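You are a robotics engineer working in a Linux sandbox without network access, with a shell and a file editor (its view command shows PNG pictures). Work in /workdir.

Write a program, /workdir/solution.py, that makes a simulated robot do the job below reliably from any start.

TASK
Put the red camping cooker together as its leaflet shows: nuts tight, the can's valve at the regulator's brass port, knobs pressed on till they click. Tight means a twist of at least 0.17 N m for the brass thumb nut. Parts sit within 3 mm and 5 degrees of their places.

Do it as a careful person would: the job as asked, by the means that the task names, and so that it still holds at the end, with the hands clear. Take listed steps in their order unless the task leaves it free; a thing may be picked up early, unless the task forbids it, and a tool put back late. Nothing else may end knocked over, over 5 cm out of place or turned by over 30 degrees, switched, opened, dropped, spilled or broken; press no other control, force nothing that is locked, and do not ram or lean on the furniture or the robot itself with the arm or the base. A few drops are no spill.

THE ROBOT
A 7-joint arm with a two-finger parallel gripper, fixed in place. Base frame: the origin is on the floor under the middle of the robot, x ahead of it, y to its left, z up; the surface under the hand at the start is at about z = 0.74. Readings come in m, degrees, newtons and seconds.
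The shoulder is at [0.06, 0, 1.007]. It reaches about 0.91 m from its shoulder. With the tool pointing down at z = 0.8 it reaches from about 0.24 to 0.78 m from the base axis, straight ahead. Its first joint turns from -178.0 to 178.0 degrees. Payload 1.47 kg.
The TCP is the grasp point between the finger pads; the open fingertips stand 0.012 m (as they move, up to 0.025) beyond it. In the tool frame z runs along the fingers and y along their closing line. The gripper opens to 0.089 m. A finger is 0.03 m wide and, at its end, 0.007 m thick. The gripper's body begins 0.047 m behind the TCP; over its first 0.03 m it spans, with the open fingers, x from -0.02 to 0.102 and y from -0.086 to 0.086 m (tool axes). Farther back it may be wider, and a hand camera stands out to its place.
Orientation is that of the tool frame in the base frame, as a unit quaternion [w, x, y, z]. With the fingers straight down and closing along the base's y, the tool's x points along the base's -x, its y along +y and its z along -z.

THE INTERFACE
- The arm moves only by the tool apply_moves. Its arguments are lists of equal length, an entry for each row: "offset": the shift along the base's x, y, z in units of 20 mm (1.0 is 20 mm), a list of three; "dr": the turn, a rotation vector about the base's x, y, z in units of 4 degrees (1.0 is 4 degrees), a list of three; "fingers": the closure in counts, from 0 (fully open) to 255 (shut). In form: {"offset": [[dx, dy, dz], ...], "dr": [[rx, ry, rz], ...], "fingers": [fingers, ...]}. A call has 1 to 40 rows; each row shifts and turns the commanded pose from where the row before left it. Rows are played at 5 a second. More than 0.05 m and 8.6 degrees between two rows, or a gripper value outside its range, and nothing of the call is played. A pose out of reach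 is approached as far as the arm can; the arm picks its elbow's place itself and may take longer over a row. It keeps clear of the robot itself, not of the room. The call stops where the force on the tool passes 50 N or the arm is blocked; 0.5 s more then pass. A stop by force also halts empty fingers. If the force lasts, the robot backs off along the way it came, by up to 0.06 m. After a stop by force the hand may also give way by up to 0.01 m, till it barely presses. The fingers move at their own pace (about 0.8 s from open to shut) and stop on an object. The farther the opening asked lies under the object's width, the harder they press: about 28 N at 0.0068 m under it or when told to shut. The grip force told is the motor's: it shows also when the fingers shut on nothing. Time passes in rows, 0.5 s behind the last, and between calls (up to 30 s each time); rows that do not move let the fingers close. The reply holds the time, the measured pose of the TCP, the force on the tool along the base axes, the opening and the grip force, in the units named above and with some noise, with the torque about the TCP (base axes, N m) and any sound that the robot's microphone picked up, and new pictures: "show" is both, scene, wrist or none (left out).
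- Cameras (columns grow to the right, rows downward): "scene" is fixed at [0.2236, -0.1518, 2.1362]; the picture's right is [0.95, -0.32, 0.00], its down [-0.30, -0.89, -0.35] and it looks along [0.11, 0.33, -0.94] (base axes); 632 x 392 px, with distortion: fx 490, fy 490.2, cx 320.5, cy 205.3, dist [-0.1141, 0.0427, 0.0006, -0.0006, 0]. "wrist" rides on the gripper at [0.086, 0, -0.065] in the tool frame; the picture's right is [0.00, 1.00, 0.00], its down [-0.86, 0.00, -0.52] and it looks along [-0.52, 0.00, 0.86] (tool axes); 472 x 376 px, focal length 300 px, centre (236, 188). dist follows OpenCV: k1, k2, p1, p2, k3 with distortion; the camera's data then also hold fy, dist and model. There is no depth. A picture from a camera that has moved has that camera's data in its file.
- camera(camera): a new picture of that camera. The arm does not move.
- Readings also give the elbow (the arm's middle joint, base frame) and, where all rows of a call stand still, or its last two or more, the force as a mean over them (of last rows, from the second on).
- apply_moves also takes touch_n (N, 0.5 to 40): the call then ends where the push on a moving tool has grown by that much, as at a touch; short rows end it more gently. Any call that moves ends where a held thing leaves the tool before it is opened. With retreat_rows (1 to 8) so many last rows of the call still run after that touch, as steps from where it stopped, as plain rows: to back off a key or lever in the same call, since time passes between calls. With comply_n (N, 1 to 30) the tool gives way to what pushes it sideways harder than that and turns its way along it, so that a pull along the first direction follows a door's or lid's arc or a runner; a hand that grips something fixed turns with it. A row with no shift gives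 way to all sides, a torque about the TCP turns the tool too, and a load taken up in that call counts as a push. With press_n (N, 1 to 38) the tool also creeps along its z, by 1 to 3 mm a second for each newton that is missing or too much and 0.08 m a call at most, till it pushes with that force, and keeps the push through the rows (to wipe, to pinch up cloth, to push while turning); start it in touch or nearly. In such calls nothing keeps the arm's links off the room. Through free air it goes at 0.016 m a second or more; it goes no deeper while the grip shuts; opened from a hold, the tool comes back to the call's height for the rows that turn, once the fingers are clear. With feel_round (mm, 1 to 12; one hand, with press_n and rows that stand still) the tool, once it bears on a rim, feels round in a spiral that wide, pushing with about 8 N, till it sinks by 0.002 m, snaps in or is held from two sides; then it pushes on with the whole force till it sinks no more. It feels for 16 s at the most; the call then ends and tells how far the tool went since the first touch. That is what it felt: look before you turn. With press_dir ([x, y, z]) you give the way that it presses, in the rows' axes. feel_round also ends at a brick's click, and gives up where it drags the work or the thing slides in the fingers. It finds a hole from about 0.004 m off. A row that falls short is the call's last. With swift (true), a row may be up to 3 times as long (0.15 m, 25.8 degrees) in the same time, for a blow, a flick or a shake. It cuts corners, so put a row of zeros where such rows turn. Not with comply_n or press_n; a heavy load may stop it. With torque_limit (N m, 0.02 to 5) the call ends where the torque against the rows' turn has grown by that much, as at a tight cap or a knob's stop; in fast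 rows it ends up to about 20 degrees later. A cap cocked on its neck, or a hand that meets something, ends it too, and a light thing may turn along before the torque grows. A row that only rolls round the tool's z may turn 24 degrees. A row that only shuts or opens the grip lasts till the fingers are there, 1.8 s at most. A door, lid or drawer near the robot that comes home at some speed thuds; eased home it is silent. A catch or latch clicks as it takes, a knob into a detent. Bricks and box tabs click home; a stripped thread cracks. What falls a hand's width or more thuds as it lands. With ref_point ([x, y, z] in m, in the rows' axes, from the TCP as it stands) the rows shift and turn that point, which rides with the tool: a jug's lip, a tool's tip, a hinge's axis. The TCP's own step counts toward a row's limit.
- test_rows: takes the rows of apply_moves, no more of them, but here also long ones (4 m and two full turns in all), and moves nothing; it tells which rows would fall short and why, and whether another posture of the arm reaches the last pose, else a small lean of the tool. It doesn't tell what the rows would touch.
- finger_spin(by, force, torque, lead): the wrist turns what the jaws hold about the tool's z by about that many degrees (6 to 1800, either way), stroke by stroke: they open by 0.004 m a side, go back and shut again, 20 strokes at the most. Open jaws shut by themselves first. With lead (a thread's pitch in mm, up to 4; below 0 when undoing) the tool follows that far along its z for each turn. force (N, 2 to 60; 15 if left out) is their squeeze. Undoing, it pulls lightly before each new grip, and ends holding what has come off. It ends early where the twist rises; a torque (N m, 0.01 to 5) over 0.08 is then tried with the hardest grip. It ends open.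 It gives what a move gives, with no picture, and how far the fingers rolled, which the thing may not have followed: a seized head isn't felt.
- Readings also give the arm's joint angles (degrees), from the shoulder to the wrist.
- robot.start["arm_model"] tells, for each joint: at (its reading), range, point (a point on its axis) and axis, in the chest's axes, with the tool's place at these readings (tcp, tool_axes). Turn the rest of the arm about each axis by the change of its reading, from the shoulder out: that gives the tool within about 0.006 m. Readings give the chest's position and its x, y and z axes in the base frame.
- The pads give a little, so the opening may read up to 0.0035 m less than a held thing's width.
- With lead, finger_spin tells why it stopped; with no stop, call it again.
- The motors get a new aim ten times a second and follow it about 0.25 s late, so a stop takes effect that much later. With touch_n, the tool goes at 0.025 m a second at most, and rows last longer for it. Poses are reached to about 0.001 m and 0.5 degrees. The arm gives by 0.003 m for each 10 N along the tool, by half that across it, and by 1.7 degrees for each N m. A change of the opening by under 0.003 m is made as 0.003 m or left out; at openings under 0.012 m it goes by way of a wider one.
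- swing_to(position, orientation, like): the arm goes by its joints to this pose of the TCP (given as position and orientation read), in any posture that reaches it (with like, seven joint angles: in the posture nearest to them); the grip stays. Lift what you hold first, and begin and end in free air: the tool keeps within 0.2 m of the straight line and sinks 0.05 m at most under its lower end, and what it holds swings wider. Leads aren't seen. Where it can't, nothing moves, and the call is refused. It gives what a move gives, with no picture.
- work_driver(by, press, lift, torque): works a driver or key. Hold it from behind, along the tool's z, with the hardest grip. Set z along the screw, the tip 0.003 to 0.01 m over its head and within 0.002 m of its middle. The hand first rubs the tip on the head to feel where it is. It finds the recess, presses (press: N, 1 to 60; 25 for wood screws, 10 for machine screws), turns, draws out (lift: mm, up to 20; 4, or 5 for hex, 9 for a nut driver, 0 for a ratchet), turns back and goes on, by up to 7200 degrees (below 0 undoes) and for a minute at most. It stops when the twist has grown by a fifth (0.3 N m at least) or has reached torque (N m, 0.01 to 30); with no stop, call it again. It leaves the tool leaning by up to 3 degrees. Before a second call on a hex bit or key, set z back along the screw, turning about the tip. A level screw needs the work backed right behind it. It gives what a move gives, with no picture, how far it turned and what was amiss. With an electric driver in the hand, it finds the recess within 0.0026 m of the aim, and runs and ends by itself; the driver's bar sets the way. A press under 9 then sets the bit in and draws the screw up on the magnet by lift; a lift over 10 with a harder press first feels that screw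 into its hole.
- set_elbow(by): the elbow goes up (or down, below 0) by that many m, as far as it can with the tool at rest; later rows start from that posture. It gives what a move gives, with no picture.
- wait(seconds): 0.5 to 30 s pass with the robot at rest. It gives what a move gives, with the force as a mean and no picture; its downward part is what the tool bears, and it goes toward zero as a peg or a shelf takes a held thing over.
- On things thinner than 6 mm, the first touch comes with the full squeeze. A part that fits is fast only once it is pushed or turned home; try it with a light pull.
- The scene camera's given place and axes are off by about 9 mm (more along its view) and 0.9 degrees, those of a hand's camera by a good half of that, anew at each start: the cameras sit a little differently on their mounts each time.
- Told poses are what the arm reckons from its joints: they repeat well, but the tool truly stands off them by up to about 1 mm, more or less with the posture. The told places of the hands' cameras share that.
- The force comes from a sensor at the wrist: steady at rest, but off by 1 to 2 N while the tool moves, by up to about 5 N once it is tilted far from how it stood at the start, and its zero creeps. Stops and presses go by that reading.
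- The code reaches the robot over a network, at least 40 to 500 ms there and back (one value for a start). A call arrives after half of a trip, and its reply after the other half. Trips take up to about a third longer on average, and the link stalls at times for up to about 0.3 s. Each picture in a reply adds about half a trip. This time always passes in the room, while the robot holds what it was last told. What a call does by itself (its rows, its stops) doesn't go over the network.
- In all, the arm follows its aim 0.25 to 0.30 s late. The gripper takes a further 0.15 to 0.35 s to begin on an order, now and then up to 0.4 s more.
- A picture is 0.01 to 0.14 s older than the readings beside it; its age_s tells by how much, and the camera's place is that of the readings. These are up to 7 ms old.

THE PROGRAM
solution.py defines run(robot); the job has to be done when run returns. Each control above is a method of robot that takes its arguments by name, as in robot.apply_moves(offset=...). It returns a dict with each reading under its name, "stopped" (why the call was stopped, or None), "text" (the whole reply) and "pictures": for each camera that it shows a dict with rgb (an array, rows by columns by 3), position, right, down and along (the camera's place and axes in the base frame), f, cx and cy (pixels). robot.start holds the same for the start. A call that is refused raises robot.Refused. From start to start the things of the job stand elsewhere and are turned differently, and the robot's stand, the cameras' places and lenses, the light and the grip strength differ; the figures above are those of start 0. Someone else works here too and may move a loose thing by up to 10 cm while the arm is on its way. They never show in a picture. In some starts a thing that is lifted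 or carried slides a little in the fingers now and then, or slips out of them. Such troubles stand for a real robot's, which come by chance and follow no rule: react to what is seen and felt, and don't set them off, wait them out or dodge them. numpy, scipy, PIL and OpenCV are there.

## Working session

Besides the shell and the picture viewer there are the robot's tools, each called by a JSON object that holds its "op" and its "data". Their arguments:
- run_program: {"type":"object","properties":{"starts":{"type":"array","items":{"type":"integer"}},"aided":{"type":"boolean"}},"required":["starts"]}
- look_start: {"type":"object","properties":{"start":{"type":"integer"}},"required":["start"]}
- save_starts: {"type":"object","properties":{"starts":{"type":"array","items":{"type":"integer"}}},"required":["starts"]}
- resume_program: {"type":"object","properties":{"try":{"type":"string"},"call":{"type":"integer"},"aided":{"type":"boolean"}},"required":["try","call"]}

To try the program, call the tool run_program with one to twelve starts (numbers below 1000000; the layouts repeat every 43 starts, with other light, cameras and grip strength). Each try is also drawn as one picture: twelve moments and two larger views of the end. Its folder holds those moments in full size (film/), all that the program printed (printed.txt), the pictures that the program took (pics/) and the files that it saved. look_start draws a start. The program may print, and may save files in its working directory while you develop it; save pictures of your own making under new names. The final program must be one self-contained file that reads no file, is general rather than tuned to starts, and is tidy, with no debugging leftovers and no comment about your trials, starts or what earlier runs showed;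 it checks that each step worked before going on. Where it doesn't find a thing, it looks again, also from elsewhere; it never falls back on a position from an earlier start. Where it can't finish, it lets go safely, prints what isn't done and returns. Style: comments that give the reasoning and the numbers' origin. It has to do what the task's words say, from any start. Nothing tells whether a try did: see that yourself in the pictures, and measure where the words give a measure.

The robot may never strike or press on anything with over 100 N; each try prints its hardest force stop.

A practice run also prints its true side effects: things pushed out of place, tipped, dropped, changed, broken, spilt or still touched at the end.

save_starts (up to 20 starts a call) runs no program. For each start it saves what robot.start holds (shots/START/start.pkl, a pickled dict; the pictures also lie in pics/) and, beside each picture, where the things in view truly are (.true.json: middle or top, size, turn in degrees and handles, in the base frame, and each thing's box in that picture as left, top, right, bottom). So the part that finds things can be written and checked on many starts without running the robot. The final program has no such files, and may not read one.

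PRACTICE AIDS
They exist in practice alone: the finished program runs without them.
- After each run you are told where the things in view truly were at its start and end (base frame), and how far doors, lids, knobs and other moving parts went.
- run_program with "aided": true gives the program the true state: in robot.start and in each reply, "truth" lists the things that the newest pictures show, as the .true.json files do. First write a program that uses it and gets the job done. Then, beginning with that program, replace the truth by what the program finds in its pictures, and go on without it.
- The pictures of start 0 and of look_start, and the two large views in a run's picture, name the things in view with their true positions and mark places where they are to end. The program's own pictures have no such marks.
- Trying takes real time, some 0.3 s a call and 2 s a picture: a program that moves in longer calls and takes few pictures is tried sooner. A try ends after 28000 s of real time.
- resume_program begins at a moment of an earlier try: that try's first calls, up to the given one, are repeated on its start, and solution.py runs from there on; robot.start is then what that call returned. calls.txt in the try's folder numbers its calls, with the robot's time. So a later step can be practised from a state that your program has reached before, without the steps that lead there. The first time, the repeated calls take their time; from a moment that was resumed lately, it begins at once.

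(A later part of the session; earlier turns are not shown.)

```bash
cd /workdir && cat dev/p0_head.py dev/p1_geom.py dev/p2_shape.py dev/p3_parts.py
```

```text
"""Assemble the red camping cooker in the order of its leaflet.

Lengths are in mm and angles in degrees; metres appear only where the robot is spoken to.
Poses are 4x4 matrices.  The dimensions of the things were measured on calibrated close-up
pictures; where the things stand is found anew from the cameras each time.
"""
import itertools
from dataclasses import dataclass, field
from functools import cache, cached_property, partial

import cv2
import numpy as np
from scipy.spatial import cKDTree
from scipy.spatial.transform import Rotation


# ---------------------------------------------------------------- geometry

inverse = np.linalg.inv


def turn(axis, degrees):
    """4x4 rotation about 'x', 'y' or 'z'."""
    c, s = np.cos(np.radians(degrees)), np.sin(np.radians(degrees))
    i, j = {"x": (1, 2), "y": (2, 0), "z": (0, 1)}[axis]
    m = np.eye(4)
    m[i, i], m[i, j], m[j, i], m[j, j] = c, -s, s, c
    return m


def shift(x, y=None, z=None):
    m = np.eye(4)
    m[:3, 3] = x if y is None else (x, y, z)
    return m


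def upright(x, y, z, yaw=0.0):
    return shift(x, y, z) @ turn("z", yaw)


def screw(six):
    """Pose from a shift (mm) and a rotation vector (degrees)."""
    m = shift(six[:3])
    m[:3, :3] = cv2.Rodrigues(np.radians(np.asarray(six[3:], float)))[0]
    return m


def unscrew(pose):
    return np.r_[pose[:3, 3], Rotation.from_matrix(pose[:3, :3]).as_rotvec(degrees=True)]


def carry(pose, points):
    return np.asarray(points, float) @ pose[:3, :3].T + pose[:3, 3]


def wrap(degrees, period=360.0):
    return (degrees + period / 2) % period - period / 2


def heading(vector):
    return float(np.degrees(np.arctan2(vector[1], vector[0])))


def lean_of(pose):
    """Angle between the pose's z axis and the vertical, whichever way up."""
    return float(np.degrees(np.arccos(min(1.0, abs(pose[2, 2])))))


def raised(pose, by):
    return shift(0, 0, by) @ pose


def span(reach, step):
    """Values from -reach to reach, step apart, with 0 among them."""
    n = int(reach / step)
    return np.arange(-n, n + 1) * float(step)


class Shape:
    """A thing in its own frame: solids that hide, and edges that pictures show."""

    def __init__(self, spacing=2.0):
        self.spacing = spacing
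        self.solids = []        # (frame, low corner, high corner, radius or None, +1 or -1 for a hole)
        self.barrels = []       # (frame, radius, z0, z1): their outline depends on the eye
        self.points = np.zeros((0, 3))
        self.tangents = np.zeros((0, 3))

    def add(self, points, tangents, frame):
        self.points = np.vstack([self.points, carry(frame, points)])
        self.tangents = np.vstack([self.tangents, tangents @ frame[:3, :3].T])

    def line(self, a, b, frame=np.eye(4)):
        a, b = np.array(a, float), np.array(b, float)
        length = np.linalg.norm(b - a)
        n = max(1, round(length / self.spacing))
        self.add(a + np.outer((np.arange(n) + 0.5) / n, b - a), np.tile((b - a) / length, (n, 1)), frame)

    def loop(self, corners, frame=np.eye(4)):
        for a, b in zip(corners, corners[1:] + corners[:1]):
            self.line(a, b, frame)

    def rectangle(self, x0, x1, y0, y1, z, frame=np.eye(4)):
        self.loop([(x0, y0, z), (x1, y0, z), (x1, y1, z), (x0, y1, z)], frame)

    def circle(self, r, z, frame=np.eye(4)):
        a = np.linspace(0, 2 * np.pi, max(12, round(2 * np.pi * r / self.spacing)), endpoint=False)
        self.add(np.c_[r * np.cos(a), r * np.sin(a), 0 * a + z], np.c_[-np.sin(a), np.cos(a), 0 * a], frame)

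    def block(self, x0, x1, y0, y1, z0, z1, frame=np.eye(4), sign=1, edges="top foot side"):
        self.solids.append((frame, np.array([x0, y0, z0], float), np.array([x1, y1, z1], float), None, sign))
        for name, z in (("foot", z0), ("top", z1)):
            if name in edges:
                self.rectangle(x0, x1, y0, y1, z, frame)
        if "side" in edges:
            for x, y in ((x0, y0), (x1, y0), (x1, y1), (x0, y1)):
                self.line((x, y, z0), (x, y, z1), frame)

    def drum(self, r, z0, z1, frame=np.eye(4), sign=1, edges="top foot side"):
        self.solids.append((frame, np.array([-r, -r, z0], float), np.array([r, r, z1], float), r, sign))
        for name, z in (("foot", z0), ("top", z1)):
            if name in edges:
                self.circle(r, z, frame)
        if "side" in edges:
            self.barrels.append((frame, r, z0, z1))

    def include(self, other, pose, with_edges=True):
        self.solids += [(pose @ frame, *sizes) for frame, *sizes in other.solids]
        if with_edges:
            self.add(other.points, other.tangents, pose)
            self.barrels += [(pose @ frame, *sizes) for frame, *sizes in other.barrels]

    def hides(self, points, eye):
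        """Which of the points have more than a graze of material between them and the eye."""
        material = np.zeros(len(points))
        for frame, low, high, r, sign in self.solids:
            back = inverse(frame)
            p = carry(back, points)
            d = carry(back, eye) - p
            length = np.linalg.norm(d, axis=1)
            d = d / length[:, None] + 1e-9
            a, b = (low - p) / d, (high - p) / d
            enter = np.maximum(np.minimum(a, b).max(1), 0)
            leave = np.minimum(np.maximum(a, b).min(1), length)
            if r is not None:
                dd, pd = (d[:, :2] ** 2).sum(1), (p[:, :2] * d[:, :2]).sum(1)
                root = np.sqrt(np.maximum(pd ** 2 - dd * ((p[:, :2] ** 2).sum(1) - r * r), 0))
                enter, leave = np.maximum(enter, (-pd - root) / dd), np.minimum(leave, (-pd + root) / dd)
            material += sign * np.maximum(leave - enter, 0)
        return material > 0.5

    def distance(self, points):
        """How far, up to 30 mm, the nearest of the points lies outside the solids; below 0 inside."""
        points, least = points[((points > self.box[0] - 30) & (points < self.box[1] + 30)).all(1)], 30.0
        for frame, low, high, r, sign in self.solids:
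            if sign > 0:
                p = carry(inverse(frame), points)
                gaps = np.maximum(low - p, p - high).max(1)
                least = (gaps if r is None else np.maximum(gaps, np.hypot(p[:, 0], p[:, 1]) - r)).min(initial=least)
        return least

    def edges(self, eye):
        """Points and tangents of the edges and outlines that an eye at this place sees."""
        outline = Shape(self.spacing)
        for frame, r, z0, z1 in self.barrels:
            e = carry(inverse(frame), eye)
            if np.hypot(e[0], e[1]) > 1.2 * r:
                for side in (-1, 1):
                    a = np.arctan2(e[1], e[0]) + side * np.arccos(r / np.hypot(e[0], e[1]))
                    outline.line((r * np.cos(a), r * np.sin(a), z0), (r * np.cos(a), r * np.sin(a), z1), frame)
        points = np.vstack([self.points, outline.points])
        tangents = np.vstack([self.tangents, outline.tangents])
        seen = ~self.hides(points, eye)
        return points[seen], tangents[seen]

    @cached_property
    def radius(self):
        return float(np.hypot(self.points[:, 0], self.points[:, 1]).max())

    @cached_property
    def box(self):
        return np.array([self.skin.min(0), self.skin.max(0)])

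    @cached_property
    def skin(self):
        """Points all over the surface, 5 mm apart, to keep the hand away from."""
        faces = [self.points]
        for frame, low, high, r, sign in self.solids:
            axes = [np.linspace(a, b, int((b - a) / 5) + 2) for a, b in zip(low, high)]
            p = np.stack(np.meshgrid(*axes, indexing="ij"), -1).reshape(-1, 3)
            p = p[((p == low) | (p == high)).any(1)]
            if r is not None:
                p[:, :2] *= np.minimum(1, r / (np.hypot(p[:, 0], p[:, 1]) + 1e-9))[:, None]
            if sign > 0:
                faces.append(carry(frame, p))
        points = np.vstack(faces)
        for frame, low, high, r, sign in self.solids:
            if sign < 0:
                p = carry(inverse(frame), points)
                hollow = ((p > low + (0.1, 0.1, -0.1)) & (p < high - (0.1, 0.1, -0.1))).all(1)
                points = points[~(hollow & (r is None or np.hypot(p[:, 0], p[:, 1]) < r - 0.1))]
        return points


# ---------------------------------------------------------------- the things
# Each frame lies in the middle of the thing's underside, z up.  The cooker's x runs to the
# right and its y to the rear as seen from the knobs.

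TABLE = 740.0                           # as the task states it
TABLE_X, TABLE_Y = 450.0, 350.0         # half its width and depth
DECK = 76.0                             # top of the cooker's body
JET = (-45.0, 17.0)
STUD_TOP, STUD_X = 89.0, 73.0           # the studs stand either side of the jet
STEM_TOP, STEM_Y = 86.0, -96.0
STEM_X = {"orange spark button": -100.0, "blue lock knob": 20.0, "black gas knob": 100.0}
BAY_X, BAY_Y, BAY_FLOOR = 99.5, 20.5, 9.0
POCKET_Y, POCKET_FLOOR = -51.0, 12.0
PLATE = 3.0                             # thickness of the drip plate
SOCKET_R, SOCKET_TOP = 80.0, 17.0
DIAGONALS = (45, 135, 225, 315)
PORT_Y, PORT_Z = 17.0, 34.0             # the face of the regulator's brass port
CAN_R, CAN_HALF = 25.35, 68.5
ALONG_Y = turn("x", -90)                # lays a drum's axis along y
PAGE = shift(0, 0, 9) @ turn("x", 60)   # the leaflet's face, which leans back


def cooker_shape():
    s = Shape(3.0)
    s.block(-145, 145, -118, 118, 4, DECK, edges="top")
    s.block(-101, 11, -39, 73, BAY_FLOOR, DECK, sign=-1, edges="top")
    # The bay's outer walls are so thin that their inner edges would be confused with the outer.
    s.block(57, 142, -74, 115, BAY_FLOOR, DECK, sign=-1, edges="")
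    s.line((57, -74, DECK), (57, 115, DECK))
    s.line((57, -74, DECK), (142, -74, DECK))
    s.spacing = 1.5
    s.drum(18, BAY_FLOOR, 30, shift(*JET, 0), edges="top")
    s.drum(7.8, 30, 48, shift(*JET, 0), edges="side")
    for x in (-STUD_X, STUD_X):
        s.drum(2.9, DECK, STUD_TOP, shift(JET[0] + x, JET[1], 0), edges="side")
    for x in STEM_X.values():
        s.drum(2.9, DECK, STEM_TOP, shift(x, STEM_Y, 0), edges="side")
    for x, y in itertools.product((-27.5, 27.5), (15, 80)):     # the tips of the can's cradles
        s.block(-3.5, 3.5, -5, 5, BAY_FLOOR, 34.5, shift(BAY_X + x, y, 0), edges="top")
    return s


def burner_shape():
    s = Shape()
    s.drum(16, 0, 41.5, edges="foot side")
    s.drum(27, 41.5, 54.3)
    s.drum(20.5, 47.3, 54.3, sign=-1, edges="foot")
    s.circle(21.6, 54.3)
    s.drum(8.3, 0, 47.3, sign=-1)
    return s


def stud_holes_shape():
    s = Shape(1.0)
    for x in (-STUD_X, STUD_X):
        s.drum(4.1, 0, PLATE, shift(x, 0, 0), sign=-1, edges="top")
    return s


def plate_shape():
    s = Shape(2.5)
    s.block(-88, 88, -88, 88, 0, PLATE, edges="top")
    s.drum(42, PLATE, 15.2, edges="top foot")
    s.drum(39, 0, 15.2, sign=-1, edges="top")
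    s.include(stud_holes_shape(), np.eye(4))
    for angle in DIAGONALS:
        s.block(SOCKET_R - 16.5, SOCKET_R + 16.5, -6.4, 6.4, PLATE, SOCKET_TOP, turn("z", angle))
    return s


def nut_shape():
    s = Shape(1.2)
    s.drum(7.6, 0, 9.3, edges="foot side")
    s.drum(12.2, 9.3, 22)
    s.drum(3, 0, 22, sign=-1)
    return s


def flame_ring_shape():
    s = Shape()
    s.drum(19.5, 0, 7.2, edges="")
    s.drum(26, 7.2, 19.2)
    s.drum(12, 0, 19.2, sign=-1, edges="foot")
    s.circle(13, 19.2)
    return s


def burner_top_shape():
    s = Shape()
    s.drum(11.5, 0, 7, edges="")
    s.drum(28, 7, 15)
    return s


def guard_shape():
    s = Shape(3.0)
    s.drum(46, 0, 28)
    s.drum(43, 0, 28, sign=-1)
    return s


def pan_arm_shape():
    """The frame is under the foot; the nose points along -x."""
    s = Shape(1.2)
    s.block(-12, 12, -2, 2, 0, 40, edges="")
    s.block(-43, 8, -2, 2, 37, 44, edges="")
    s.block(-27, -12, -2, 2, 33.5, 37, edges="")
    profile = [(-12, 0), (12, 0), (12, 40), (8, 44), (-43, 44), (-43, 37), (-12, 30)]
    for y in (-2, 2):
        s.loop([(x, y, z) for x, z in profile])
    for x, z in profile[:-1]:
        s.line((x, -2, z), (x, 2, z))
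    return s


def regulator_shape():
    s = Shape(1.5)
    s.block(-18, 18, -13, 13, 0, 54)
    s.drum(11, 13, PORT_Y, shift(0, 0, PORT_Z) @ ALONG_Y, edges="top side")
    s.loop([(-9, -8, 54), (9, -8, 54), (0, 9.5, 54)])           # the arrow points to the port
    return s


def can_shape():
    """The can lies along y with its valve at -y, as it does in the cooker."""
    s = Shape(2.5)
    axis = shift(0, 0, CAN_R) @ ALONG_Y
    s.drum(CAN_R, -42.5, 63.4, axis)
    for y in (-19, 53):                                         # borders of the label
        s.circle(CAN_R, y, axis)
    s.drum(14, -62.5, -42.5, axis, edges="foot")
    s.drum(3.5, -CAN_HALF, -62.5, axis, edges="")
    return s


def cover_shape():
    s = Shape(3.0)
    s.block(-41, 41, -93, 93, 0, 8, edges="")                   # the lip that enters the bay
    s.block(-45, 45, -97, 97, 8, 10.2, edges="top")
    s.spacing = 1.5
    s.block(-6, 6, -29, 29, 10.2, 26)
    return s


def knob_shape(r, height):
    s = Shape(1.2)
    s.drum(r, 0, height - 2)                                    # the top 2 mm are bevelled
    s.drum(r - 2, height - 2, height, edges="")
    return s


def leaflet_shape():
    """An A3 board, ruled into three rows; the frame is under the middle of its foot."""
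    s = Shape(6.0)
    s.block(-210, 210, 0, 297, -4, 0, PAGE, edges="top")
    for y in (7, 93, 180, 266):
        s.line((-200, y, 0), (200, y, 0), PAGE)
    return s


def table_shape():
    """The frame's x runs to the right and its y away from the robot."""
    s = Shape(12.0)
    s.rectangle(-TABLE_X, TABLE_X, -TABLE_Y, TABLE_Y, 0)
    return s


def board_shape(half_x, y0, y1, height):
    s = Shape(3.0)
    s.block(-half_x, half_x, y0, y1, 0, height, edges="top")
    return s


ROUND = [turn("z", a) for a in range(0, 360, 15)]
HALF_TURN = [np.eye(4), turn("z", 180)]
ROLLED = [shift(0, 0, CAN_R) @ turn("y", a) @ shift(0, 0, -CAN_R) for a in span(36, 6)]


@dataclass(frozen=True)
class Hold:
    width: float                # the opening while the thing is held
    tips: tuple                 # the point between the fingertips
    jaws: tuple = (0,)          # headings of the tool's x at which the jaws fit it
    lying: float = 0.0          # the lean of the thing in which those headings count


@dataclass(eq=False)
class Kind:
    name: str
    shape: Shape
    colour: str = "any"
    holds: list = field(default_factory=list)                   # the best first
    alike: list = field(default_factory=lambda: [np.eye(4)])    # turns that leave it the same
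    entry: float = 0.0          # how far it slides into its place
    proud: float = 2.5          # if it stops this near its place, it is in and may be let go
    stand: float = 0.0          # height of its underside over the table while it waits
    falls: list = field(default_factory=list)                   # turns in which it can lie after a fall
    pinches: list = field(default_factory=list)                 # holds for then, by the middle of the contact

    @property
    def middle(self):
        return (self.shape.points.min(0) + self.shape.points.max(0)) / 2

    def ground(self, pose):
        return carry(pose, self.shape.skin)[:, 2].min()

    def lying(self, fall):
        """Its pose when it lies so turned, with its middle over the origin."""
        return shift(*-carry(fall, self.middle)[:2], -self.ground(fall)) @ fall

    def resting(self, pose):
        """The way of standing or lying that is nearest to this pose."""
        return max([np.eye(4)] + [self.lying(fall) for fall in self.falls], key=lambda rest: rest[2, :3] @ pose[2, :3])

    def is_round(self, pose):
        return self.alike is ROUND and lean_of(pose) < 30


def round_part(name, shape, colour, width, tips, pinch, entry, proud=2.5, leans=(90,)):
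    """A round part; leans are those at which it lies.  Rolled against something, only its ends are free."""
    height = shape.box[1, 2]
    ends = [Hold(height, (0, 0, height / 2), (90, 270), lean) for lean in leans]
    return Kind(name, shape, colour, [Hold(width, (0, 0, tips))], ROUND, entry, proud,
                falls=[turn("y", lean) for lean in (*leans, 180)], pinches=[Hold(width, (0, 0, pinch), (0, 180))] + ends)


COOKER = Kind("red camping cooker", cooker_shape(), "red")
# On its side the burner lies on the rims of its foot and its flange; so may a nut.
BURNER = round_part("burner body", burner_shape(), "grey", 54, 36, 48, 20, 5, (75,))
DRIP_PLATE = Kind("steel drip plate", plate_shape(), "grey", [Hold(84, (0, 0, 4.5), tuple(range(0, 180, 15)))],
                  HALF_TURN, 13, 4)
NUT = round_part("brass thumb nut", nut_shape(), "brass", 24.4, 8, 15, 10, 7.5, (90, 64))
FLAME_RING = round_part("brass flame ring", flame_ring_shape(), "brass", 52, 8.5, 13, 7)
BURNER_TOP = round_part("black burner top", burner_top_shape(), "black", 56, 4, 11, 7)
# The guard is wider than the jaws open, so it is taken by its wall; the flat inner finger
# bridges the wall's curve by 2.7 mm.
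GUARD = Kind("wind guard ring", guard_shape(), "grey", [Hold(5.7, (0, 43.1, 17), (0, 180))], ROUND, 12, 5)
# A pan arm falls flat or onto its nose.  Flat, it is pinched across its foot, between socket and nose.
PAN_ARM = Kind("black pan arm", pan_arm_shape(), "black", [Hold(4, (-5, 0, 22), (0, 180))], entry=14, proud=9, stand=12,
               falls=[turn("x", 90), turn("x", -90), turn("y", -50)],
               pinches=[Hold(4, (-2, 0, 30), (0, 180)), Hold(24, (0, 0, 25), (90, 270))])
REGULATOR = Kind("gas regulator", regulator_shape(), "grey",
                 [Hold(36, (0, 0, 34), (90, 270)), Hold(30, (0, 2, 25), (0, 180))], entry=6,
                 falls=[turn("x", 90), turn("x", -90), turn("y", 90), turn("y", -90)],
                 pinches=[Hold(36, (0, 0, 32), (90, 270)), Hold(30, (0, 2, 32), (0, 180))])
CAN = Kind("slim butane can", can_shape(), "orange",
           [Hold(2 * CAN_R, (0, y, CAN_R - 4), (90, 270)) for y in (16, 28)], ROLLED, 12, 5, stand=6)
COVER = Kind("red bay cover", cover_shape(), "red", [Hold(13.5, (0, 0, 12.5), (90, 270))], HALF_TURN, 8)
ORANGE = round_part("orange spark button", knob_shape(11, 17), "orange", 22, 5, 11, 10, 5)
BLUE = round_part("blue lock knob", knob_shape(13.2, 24), "blue", 26.4, 6, 14, 10, 5)
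BLACK = round_part("black gas knob", knob_shape(16.7, 20), "black", 33.4, 6, 11, 10, 5)
KNOBS = (ORANGE, BLUE, BLACK)
LEAFLET = Kind("leaflet", leaflet_shape())
TABLE_TOP = Kind("table", table_shape())
RACK = Kind("pan arm holder", board_shape(35.5, -85, 85, 12), "wood")
SLOTS = [shift(15.5, y, PAN_ARM.stand) for y in (-63, -21, 21, 63)]     # the pan arms in their holder
CAN_REST = Kind("can rest", board_shape(35, -48, 64, 14), "wood")

# The leaflet's steps: what goes where, in the frame of the thing that takes it.  As it is drawn there,
# the can's valve ends 3 mm before the regulator's port and at its height.
STEPS = [(BURNER, COOKER, shift(*JET, 30)),
         (DRIP_PLATE, COOKER, shift(*JET, DECK)),
         *[(NUT, COOKER, shift(JET[0] + x, JET[1], DECK + PLATE)) for x in (-STUD_X, STUD_X)],
         (FLAME_RING, COOKER, shift(*JET, 77.3)),
         (BURNER_TOP, COOKER, shift(*JET, 89.5)),
         (GUARD, DRIP_PLATE, shift(0, 0, PLATE)),
         *[(PAN_ARM, DRIP_PLATE, turn("z", a) @ shift(SOCKET_R, 0, PLATE)) for a in DIAGONALS],
         (REGULATOR, COOKER, shift(BAY_X, POCKET_Y, POCKET_FLOOR)),
         (CAN, COOKER, shift(BAY_X, POCKET_Y + PORT_Y + 3 + CAN_HALF, POCKET_FLOOR + PORT_Z - CAN_R)),
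         (COVER, COOKER, shift(BAY_X, BAY_Y, DECK - 8)),
         *[(knob, COOKER, shift(STEM_X[knob.name], STEM_Y, DECK)) for knob in KNOBS]]


@dataclass(eq=False)
class Thing:
    kind: Kind
    pose: np.ndarray
    mounted: bool = False
    lost: bool = False          # it is no longer known to be at its pose
    tried: list = field(default_factory=list)       # poses of the hand on it so far; a retry prefers others
```

```bash
cd /workdir && cat dev/p4_vision.py dev/p5_arm.py
```

```text
# ---------------------------------------------------------------- seeing

# Middle and half width of the hue, least and most saturation, and most value of each colour.
COLOURS = {"red": (0, 14, 0.5, 1, 9), "orange": (22, 11, 0.55, 1, 9), "brass": (45, 15, 0.35, 1, 9),
           "wood": (36, 14, 0.2, 0.8, 9), "blue": (220, 25, 0.4, 1, 9), "black": (0, 180, 0, 0.6, 0.4),
           "grey": (0, 180, 0, 0.3, 9), "any": (0, 180, 0, 9, 9)}


def sample(image, uv):
    uv = uv.astype(np.float32)
    return cv2.remap(image, uv[..., 0], uv[..., 1], cv2.INTER_LINEAR)


def edge_field(image, floor=None):
    """Per pixel (cos, sin) of twice the edge normal's angle: length 1 on an edge, 0 off it.

    Doubling the angle makes light-on-dark and dark-on-light the same, which matters because
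    the metal parts are now darker, now brighter than the table.  Also gives the floor, the
    squared contrast that counts as half an edge.
    """
    gx, gy = cv2.Sobel(image, -1, 1, 0, scale=1 / 8), cv2.Sobel(image, -1, 0, 1, scale=1 / 8)
    xx, yy, xy = (gx * gx).sum(2), (gy * gy).sum(2), (gx * gy).sum(2)
    floor = floor or 12.0 + 6.0 * float(np.median(xx + yy))     # well above the picture's grain
    return np.dstack([xx - yy, 2 * xy]) / (xx + yy + floor)[..., None], floor


def camera_pose(picture):
    pose = shift(1000 * np.array(picture["position"]))
    axes = np.array([picture["right"], picture["down"], picture["along"]]).T
    pose[:3, :3] = Rotation.from_matrix(axes).as_matrix()
    return pose


class View:
    """A pinhole picture, the pose of its camera, and the fingers that stand in it."""

    def __init__(self, picture, pose, tool=None, gap=None):
        rgb = picture["rgb"]
        self.f, self.centre = picture["f"], np.array([picture["cx"], picture["cy"]])
        if "dist" in picture:
            lens = np.array([[self.f, 0, picture["cx"]], [0, picture["fy"], picture["cy"]], [0, 0, 1]])
            plain = lens.copy()
            plain[1, 1] = self.f
            rgb = cv2.undistort(rgb, lens, np.asarray(picture["dist"], float), None, plain)
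        self.image = cv2.GaussianBlur(rgb.astype(np.float32), (0, 0), 0.7)
        self.field, self.floor = edge_field(self.image)
        self.pose, self.tool, self.gap = pose, tool, gap

    @cached_property
    def hsv(self):
        """Hue, saturation and value, balanced so that the brightest pale surface is white."""
        pixels = self.image[::4, ::4].reshape(-1, 3)
        darkest = pixels.min(1)
        low, high = np.percentile(darkest, (75, 95))
        white = np.median(pixels[(darkest >= low) & (darkest <= high)], axis=0)
        return cv2.cvtColor(self.image / white, cv2.COLOR_RGB2HSV)

    def painted(self, colour):
        hue, saturation, value = self.hsv.transpose(2, 0, 1)
        middle, width, least, most, brightest = COLOURS[colour]
        return ((np.abs(wrap(hue - middle)) <= width) & (saturation >= least) & (saturation <= most)
                & (value <= brightest))

    def on_level(self, uv, z):
        """Where the rays of these pixels meet the height z."""
        rays = np.c_[(uv - self.centre) / self.f, np.ones(len(uv))] @ self.pose[:3, :3].T
        return self.pose[:3, 3] + rays * (z - self.pose[2, 3]) / np.minimum(rays[:, 2:], -1e-3)

    def project(self, points):
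        p = carry(inverse(self.pose), points)
        return self.centre + self.f * p[..., :2] / np.maximum(p[..., 2:], 1.0)

    def shows(self, points, blockers=()):
        """Which points lie in the picture, hidden neither by the fingers nor by the blockers."""
        uv = self.project(points)
        seen = ((uv > 3) & (uv < np.array(self.image.shape[1::-1]) - 4)).all(1)
        fingers = [] if self.tool is None else [(finger_shape(round(self.gap)), self.tool)]
        for shape, pose in list(blockers) + fingers:
            back = inverse(pose)
            seen[seen] = ~shape.hides(carry(back, points[seen]), carry(back, self.pose[:3, 3]))
        return seen

    def edges(self, shape, pose, blockers=()):
        """The shape's edges that this view should show, in the shape's frame."""
        points, tangents = shape.edges(carry(inverse(pose), self.pose[:3, 3]))
        seen = self.shows(carry(pose, points), blockers)
        return points[seen], tangents[seen]

    def normals(self, points, tangents):
        """Pixels of edge points (base frame) and the edges' unit normals in the picture."""
        uv = self.project(points)
        along = self.project(points + 0.2 * tangents) - uv
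        along /= np.linalg.norm(along, axis=-1, keepdims=True) + 1e-9
        return uv, along[..., ::-1] * (-1, 1)

    def match(self, points, tangents, pose, reach):
        """Look up to reach pixels to either side of each edge point for the picture's own edge.

        Gives its offset, its weight, the point in camera axes, and how the predicted offset
        grows as that point moves.
        """
        world = carry(pose, points)
        uv, normal = self.normals(world, tangents @ pose[:3, :3].T)
        steps = span(reach + 1, 0.5)
        profile = sample(self.image, uv[:, None] + normal[:, None] * steps[:, None])
        slope = np.linalg.norm(profile[:, 2:] - profile[:, :-2], axis=2)
        before, peak, after, steps = slope[:, :-2], slope[:, 1:-1], slope[:, 2:], steps[2:-2]
        merit = np.sqrt(peak) * ((peak >= before) & (peak > after)) * np.exp(-(steps / reach) ** 2)
        best = np.arange(len(uv)), merit.argmax(1)
        bend = np.minimum(before[best] - 2 * peak[best] + after[best], -1e-6)
        offset = steps[best[1]] + np.clip(0.25 * (before[best] - after[best]) / bend, -0.25, 0.25)
        weight = (merit[best] > 0) * peak[best] ** 2 / (peak[best] ** 2 + 60)
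        p = carry(inverse(self.pose), world)
        gain = np.c_[normal, -(normal * p[:, :2]).sum(1) / p[:, 2]] * self.f / p[:, 2:]
        return offset, weight, p, gain


def sweep(views, shape, poses, blockers=()):
    """Mean agreement (-1 to 1) of the pictures' edges with the shape at each of the poses.

    The poses lie close together, so the edges in sight are those of the middle one.
    """
    poses = np.asarray(poses)
    total, count = np.zeros(len(poses)), 8      # so that a few edges that agree by chance count little
    for view in views:
        points, tangents = view.edges(shape, poses[len(poses) // 2], blockers)
        skip = len(points) // 250 + 1
        points, tangents = points[::skip], tangents[::skip]
        if len(points) == 0:
            continue
        for start in range(0, len(poses), 1000):
            some = poses[start:start + 1000]
            turns = some[:, :3, :3].transpose(0, 2, 1)
            uv, n = view.normals(points @ turns + some[:, None, :3, 3], tangents @ turns)
            seen = sample(view.field, uv)
            agree = seen[..., 0] * (n[..., 0] ** 2 - n[..., 1] ** 2) + seen[..., 1] * 2 * n[..., 0] * n[..., 1]
            total[start:start + 1000] += agree.sum(1)
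        count += len(points)
    return total / count


def best_of(views, shape, poses, blockers=()):
    """The middle one of the poses, unless another agrees clearly better with the views."""
    scores = sweep(views, shape, poses, blockers)
    scores[len(poses) // 2] += 0.1
    return poses[scores.argmax()]


def nearby(pose, reach, step, yaws=(0,)):
    """Poses on a level grid round the given one, which comes in the middle of the list."""
    return np.array([shift(x, y, 0) @ shift(pose[:3, 3]) @ turn("z", a) @ shift(-pose[:3, 3]) @ pose
                     for a in yaws for x in span(reach, step) for y in span(reach, step)])


def twist_rows(points, gain):
    """Rows of a Jacobian for a small shift (mm) and turn (degrees) of the points' frame."""
    return np.c_[gain, np.radians(np.cross(points, gain))]


def fit(views, shape, pose, spread, blockers=(), frame=None, reaches=(3, 2, 1.5, 1.5)):
    """Move the pose until the shape's edges lie on those in the views (robust Gauss-Newton).

    spread is how far it may be off in each of the six freedoms of frame, which by default has
    the base's axes and lies at the thing.  Also gives the share of its edges that were found.
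    """
    frame = shift(pose[:3, 3]) if frame is None else frame
    stiffness = np.diag(1 / np.maximum(spread, 1e-4) ** 2)
    edges = [(view, *view.edges(shape, pose, blockers)) for view in views]
    edges = [e for e in edges if len(e[1])]
    change, fitted, found = np.zeros(6), pose, [0.0]
    for reach in reaches if edges else ():
        normal, pull, found = stiffness.copy(), -stiffness @ change, []
        for view, points, tangents in edges:
            offset, weight, _, gain = view.match(points, tangents, fitted, reach)
            found.extend((weight > 0.25) & (np.abs(offset) < 0.9))
            weight = weight / (1 + (3 * offset / reach) ** 2)
            rows = twist_rows(carry(inverse(frame) @ fitted, points), gain @ view.pose[:3, :3].T @ frame[:3, :3])
            normal += rows.T @ (rows * weight[:, None])
            pull += rows.T @ (weight * offset)
        change = change + np.linalg.solve(normal, pull)
        fitted = frame @ screw(change) @ inverse(frame) @ pose
    return fitted, float(np.mean(found))


def level(xy, yaw=0.0, z=0.0):
    """The spread of a thing that stands flat."""
    return np.array([xy, xy, z, 0, 0, yaw])


def sharpen(views, kind, pose, reach, blockers=()):
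    """From a pose within reach mm to the fitted one; also gives how well the edges agree there."""
    spins = not kind.is_round(pose)
    while reach > 1:
        step = max(1.0, reach / 4)
        poses = nearby(pose, reach, step, np.degrees(span(reach, step) / kind.shape.radius) if spins else (0,))
        pose, reach = poses[sweep(views, kind.shape, poses, blockers).argmax()], step
    pose, _ = fit(views, kind.shape, pose, level(2, 2 * spins), blockers)
    return pose, float(sweep(views, kind.shape, [pose], blockers)[0])


def calibrate(views, mount, pose):
    """Fit the hand camera's mount and the cooker's pose together to views from several sides.

    Turning the hand turns the mount's error with it while the cooker stays, which tells the two
    apart.  The first rounds go by where each view alone sees the cooker, up to 25 mm off; the
    others by the edges themselves.  Also gives the share of the edges that were found.
    """
    sighted = []
    for view in views:
        poses = nearby(pose, 26, 2, (-1.5, 0, 1.5))
        own = poses[sweep([view], COOKER.shape, poses).argmax()]
        own, _ = fit([view], COOKER.shape, own, np.array([3, 3, 8, 1, 1, 1]), reaches=(8, 6, 5, 4, 3, 2, 1.5))
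        sighted.append(inverse(view.pose) @ own)
    # The spreads are the stated error of the mount, and those of a cooker flat on the table.
    stiffness = np.diag(1 / np.array([6, 6, 6, 0.7, 0.7, 0.7, 20, 20, 3, 1e-4, 1e-4, 5]) ** 2)
    change, start = np.zeros(12), (mount, pose)
    for stage, reach in enumerate((40, 15, 6, 4, 3, 2, 1.5, 1.5)):
        normal, pull, found = stiffness.copy(), -stiffness @ change, []
        for view, own in zip(views, sighted):
            points, tangents = view.edges(COOKER.shape, pose)
            if len(points):
                offset, weight, p, gain = view.match(points, tangents, pose, reach)
                if stage < 3:
                    offset, weight = (gain * (carry(own, points) - p)).sum(1), np.ones(len(p))
                found.extend((weight > 0.25) & (np.abs(offset) < 0.9))
                weight = weight / (1 + (3 * offset / reach) ** 2)
                rows = np.c_[-twist_rows(p, gain), twist_rows(points, gain @ view.pose[:3, :3].T @ pose[:3, :3])]
                normal += rows.T @ (rows * weight[:, None])
                pull += rows.T @ (weight * offset)
        change += np.linalg.solve(normal, pull)
        mount, pose = start[0] @ screw(change[:6]), start[1] @ screw(change[6:])
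        for view in views:
            view.pose = view.tool @ mount
    return mount, pose, float(np.mean(found))


# ---------------------------------------------------------------- the hand and the arm

OPEN = 88.8
DOWN = turn("x", 180)
MOUNT = shift(86, 0, -65) @ turn("y", -31.11) @ turn("z", 90)    # the hand camera as it is stated
# Narrower than the joints' ranges: with its elbow stretched to under 50 degrees the arm is so
# near its reach that it misses poses by centimetres, and behind it stands its own mast.
LOWEST = np.array([-170, -32, -170, 50, -165, -85, -168])
HIGHEST = np.array([170, 110, 170, 175, 165, 165, 168])


class Trouble(Exception):
    """A step did not work out."""


class NoWay(Trouble):
    """A pose is out of reach or the way to it is blocked."""


class Stuck(Trouble):
    """A step did not work out, and doing it again would not help."""


def tip_depth(gap):
    """How far the fingertips stand beyond the TCP: they swing on links 55 mm long."""
    return float(np.sqrt(55 ** 2 - (gap / 2 - 8.9) ** 2) - 30)


@cache
def hand_boxes(gap):
    """Boxes (low corner, high corner) round the hand, in the tool frame."""
    g, t = gap / 2, tip_depth(gap)
    finger = [((-16, g, t - 45), (16, g + 6.5, t)),             # pad
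              ((-14, g, t - 45), (14, g + 12, t - 16)),         # rib
              ((-17, g, t - 62), (17, g + 24, t - 39)),         # knuckle
              ((-20, g, -90), (20, g + 42, t - 58))]            # links
    other = [((x0, -y1, z0), (x1, -y0, z1)) for (x0, y0, z0), (x1, y1, z1) in finger]
    body = [((-20, -g, -80), (20, g, -47)), ((-54, -62, -150), (54, 62, -78)),
            ((66, -22, -90), (104, 22, -47)), ((30, -12, -150), (90, 12, -80))]
    return np.array(finger + other + body, float)


@cache
def finger_shape(gap):
    """The fingers as they hide things from the hand camera, with a rim of 1 mm for their blur."""
    s = Shape()
    for (x0, y0, z0), (x1, y1, z1) in hand_boxes(gap)[[0, 1, 2, 4, 5, 6]]:
        s.block(x0 - 1, x1 + 1, y0 - 0.5, y1 + 0.5, z0, z1 + 1, edges="")
    return s


class Arm:
    """The robot's controls in mm and 4x4 poses, and its kinematics."""

    def __init__(self, robot):
        self.robot = robot
        model, chest = robot.start["arm_model"], np.array(robot.start["chest position"])
        self.rest = np.array(model["at"])
        self.pivots = 1000 * (np.array(model["point"]) + chest)
        self.axes = np.array(model["axis"]) / np.linalg.norm(model["axis"], axis=1, keepdims=True)
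        self.rest_tool = shift(1000 * (np.array(model["tcp"]) + chest))
        self.rest_tool[:3, :3] = Rotation.from_matrix(np.array(model["tool_axes"]).T).as_matrix()
        self.mount = MOUNT
        self.opening = OPEN
        self.clicked = False
        self.read(robot.start)

    def forward(self, joints):
        """Tool poses, joint pivots and joint axes for rows of joint angles."""
        turns = self.axes * np.radians(joints - self.rest)[..., None]
        turns = Rotation.from_rotvec(turns.reshape(-1, 3)).as_matrix().reshape(-1, 7, 3, 3)
        link = np.tile(np.eye(4), (len(joints), 1, 1))
        step, pivots, axes = link.copy(), [], []
        for i in range(7):
            pivots.append(link[:, :3, :3] @ self.pivots[i] + link[:, :3, 3])
            axes.append(link[:, :3, :3] @ self.axes[i])
            step[:, :3, :3], step[:, :3, 3] = turns[:, i], self.pivots[i] - turns[:, i] @ self.pivots[i]
            link = link @ step
        return link @ self.rest_tool, np.stack(pivots, 1), np.stack(axes, 1)

    def solve(self, poses, swivel=0.0):
        """Elbow-up joint angles for tool poses, with the third joint held at swivel.

        Also gives the degrees left to the nearest joint limit, below 0 where out of reach.
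        """
        poses, free = np.asarray(poses), [0, 1, 3, 4, 5, 6]
        wrist = poses[:, :3, 3] - 250 * poses[:, :3, 2] - self.pivots[0]
        joints = np.tile([0, 10, swivel, 100, 0, 80, 0.0], (len(poses), 1))
        joints[:, 0] = np.degrees(np.arctan2(wrist[:, 1], wrist[:, 0])) - 0.8 * swivel
        joints[:, 6] = joints[:, 0] - np.degrees(np.arctan2(poses[:, 0, 1], -poses[:, 1, 1]))
        for _ in range(16):
            tool, pivots, axes = self.forward(joints)
            twist = Rotation.from_matrix(poses[:, :3, :3] @ tool[:, :3, :3].transpose(0, 2, 1)).as_rotvec()
            error = np.c_[poses[:, :3, 3] - tool[:, :3, 3], 300 * twist]
            rows = np.concatenate([np.cross(axes, tool[:, None, :3, 3] - pivots), 300 * axes], 2)[:, free]
            step = np.degrees(np.linalg.solve(rows @ rows.transpose(0, 2, 1) + 100 * np.eye(6),
                                              rows @ error[..., None])[..., 0])
            joints[:, free] += step * np.minimum(1, 25 / (np.abs(step).max(1, keepdims=True) + 1e-9))
        joints = wrap(joints)
        margin = np.minimum(joints - LOWEST, HIGHEST - joints).min(1)
        return joints, np.where(np.linalg.norm(error, axis=1) < 0.5, margin, -99.0)

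    def read(self, reply):
        self.reply = reply
        self.tool = shift(1000 * np.array(reply["position"]))
        self.tool[:3, :3] = Rotation.from_quat(np.roll(reply["orientation"], -1)).as_matrix()
        self.joints = np.array(reply["joint angles"], float)
        self.gap = 1000 * reply["finger_gap"]
        self.force = np.array(reply.get("mean force", reply["wrist_force"]), float)
        self.clicked |= "snap" in str(reply.get("heard"))
        note("heard", reply.get("heard"))
        return reply["stopped"]

    def move(self, goal=None, step=25.0, still=0, **options):
        """Go straight to the goal in rows of at most step mm; tells why it stopped, if it did."""
        goal = self.tool if goal is None else goal
        way = goal[:3, 3] - self.tool[:3, 3]
        twist = Rotation.from_matrix(goal[:3, :3] @ self.tool[:3, :3].T).as_rotvec(degrees=True)
        n = int(min(40 - still, max(1, np.ceil(np.linalg.norm(way) / step), np.ceil(np.linalg.norm(twist) / 6))))
        closure = round(float(np.clip(255 * (1 - self.opening / OPEN), 0, 255)))
        return self.read(self.robot.apply_moves(
            offset=[(way / n / 20).tolist()] * n + [[0, 0, 0]] * still,
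            dr=[(twist / n / 4).tolist()] * n + [[0, 0, 0]] * still,
            fingers=[closure] * (n + still), **options))

    def swing(self, joints):
        pose = self.forward(joints[None])[0][0]
        try:
            stopped = self.read(self.robot.swing_to(
                position=(pose[:3, 3] / 1000).tolist(), like=joints.tolist(),
                orientation=np.roll(Rotation.from_matrix(pose[:3, :3]).as_quat(), 1).tolist()))
        except self.robot.Refused as refusal:
            raise NoWay(f"the arm refused a swing: {refusal}") from refusal
        if stopped:
            raise Trouble(f"a swing was stopped: {stopped}")

    def fingers(self, opening):
        self.opening = opening
        self.move(still=2)

    def look(self):
        """A view from the hand camera.  Its stated axes are finer than the tool's quaternion."""
        picture = self.robot.camera(camera="wrist")["pictures"]["wrist"]
        tool = self.tool.copy()
        tool[:3, :3] = camera_pose(picture)[:3, :3] @ MOUNT[:3, :3].T
        return View(picture, tool @ self.mount, tool, self.gap)
```

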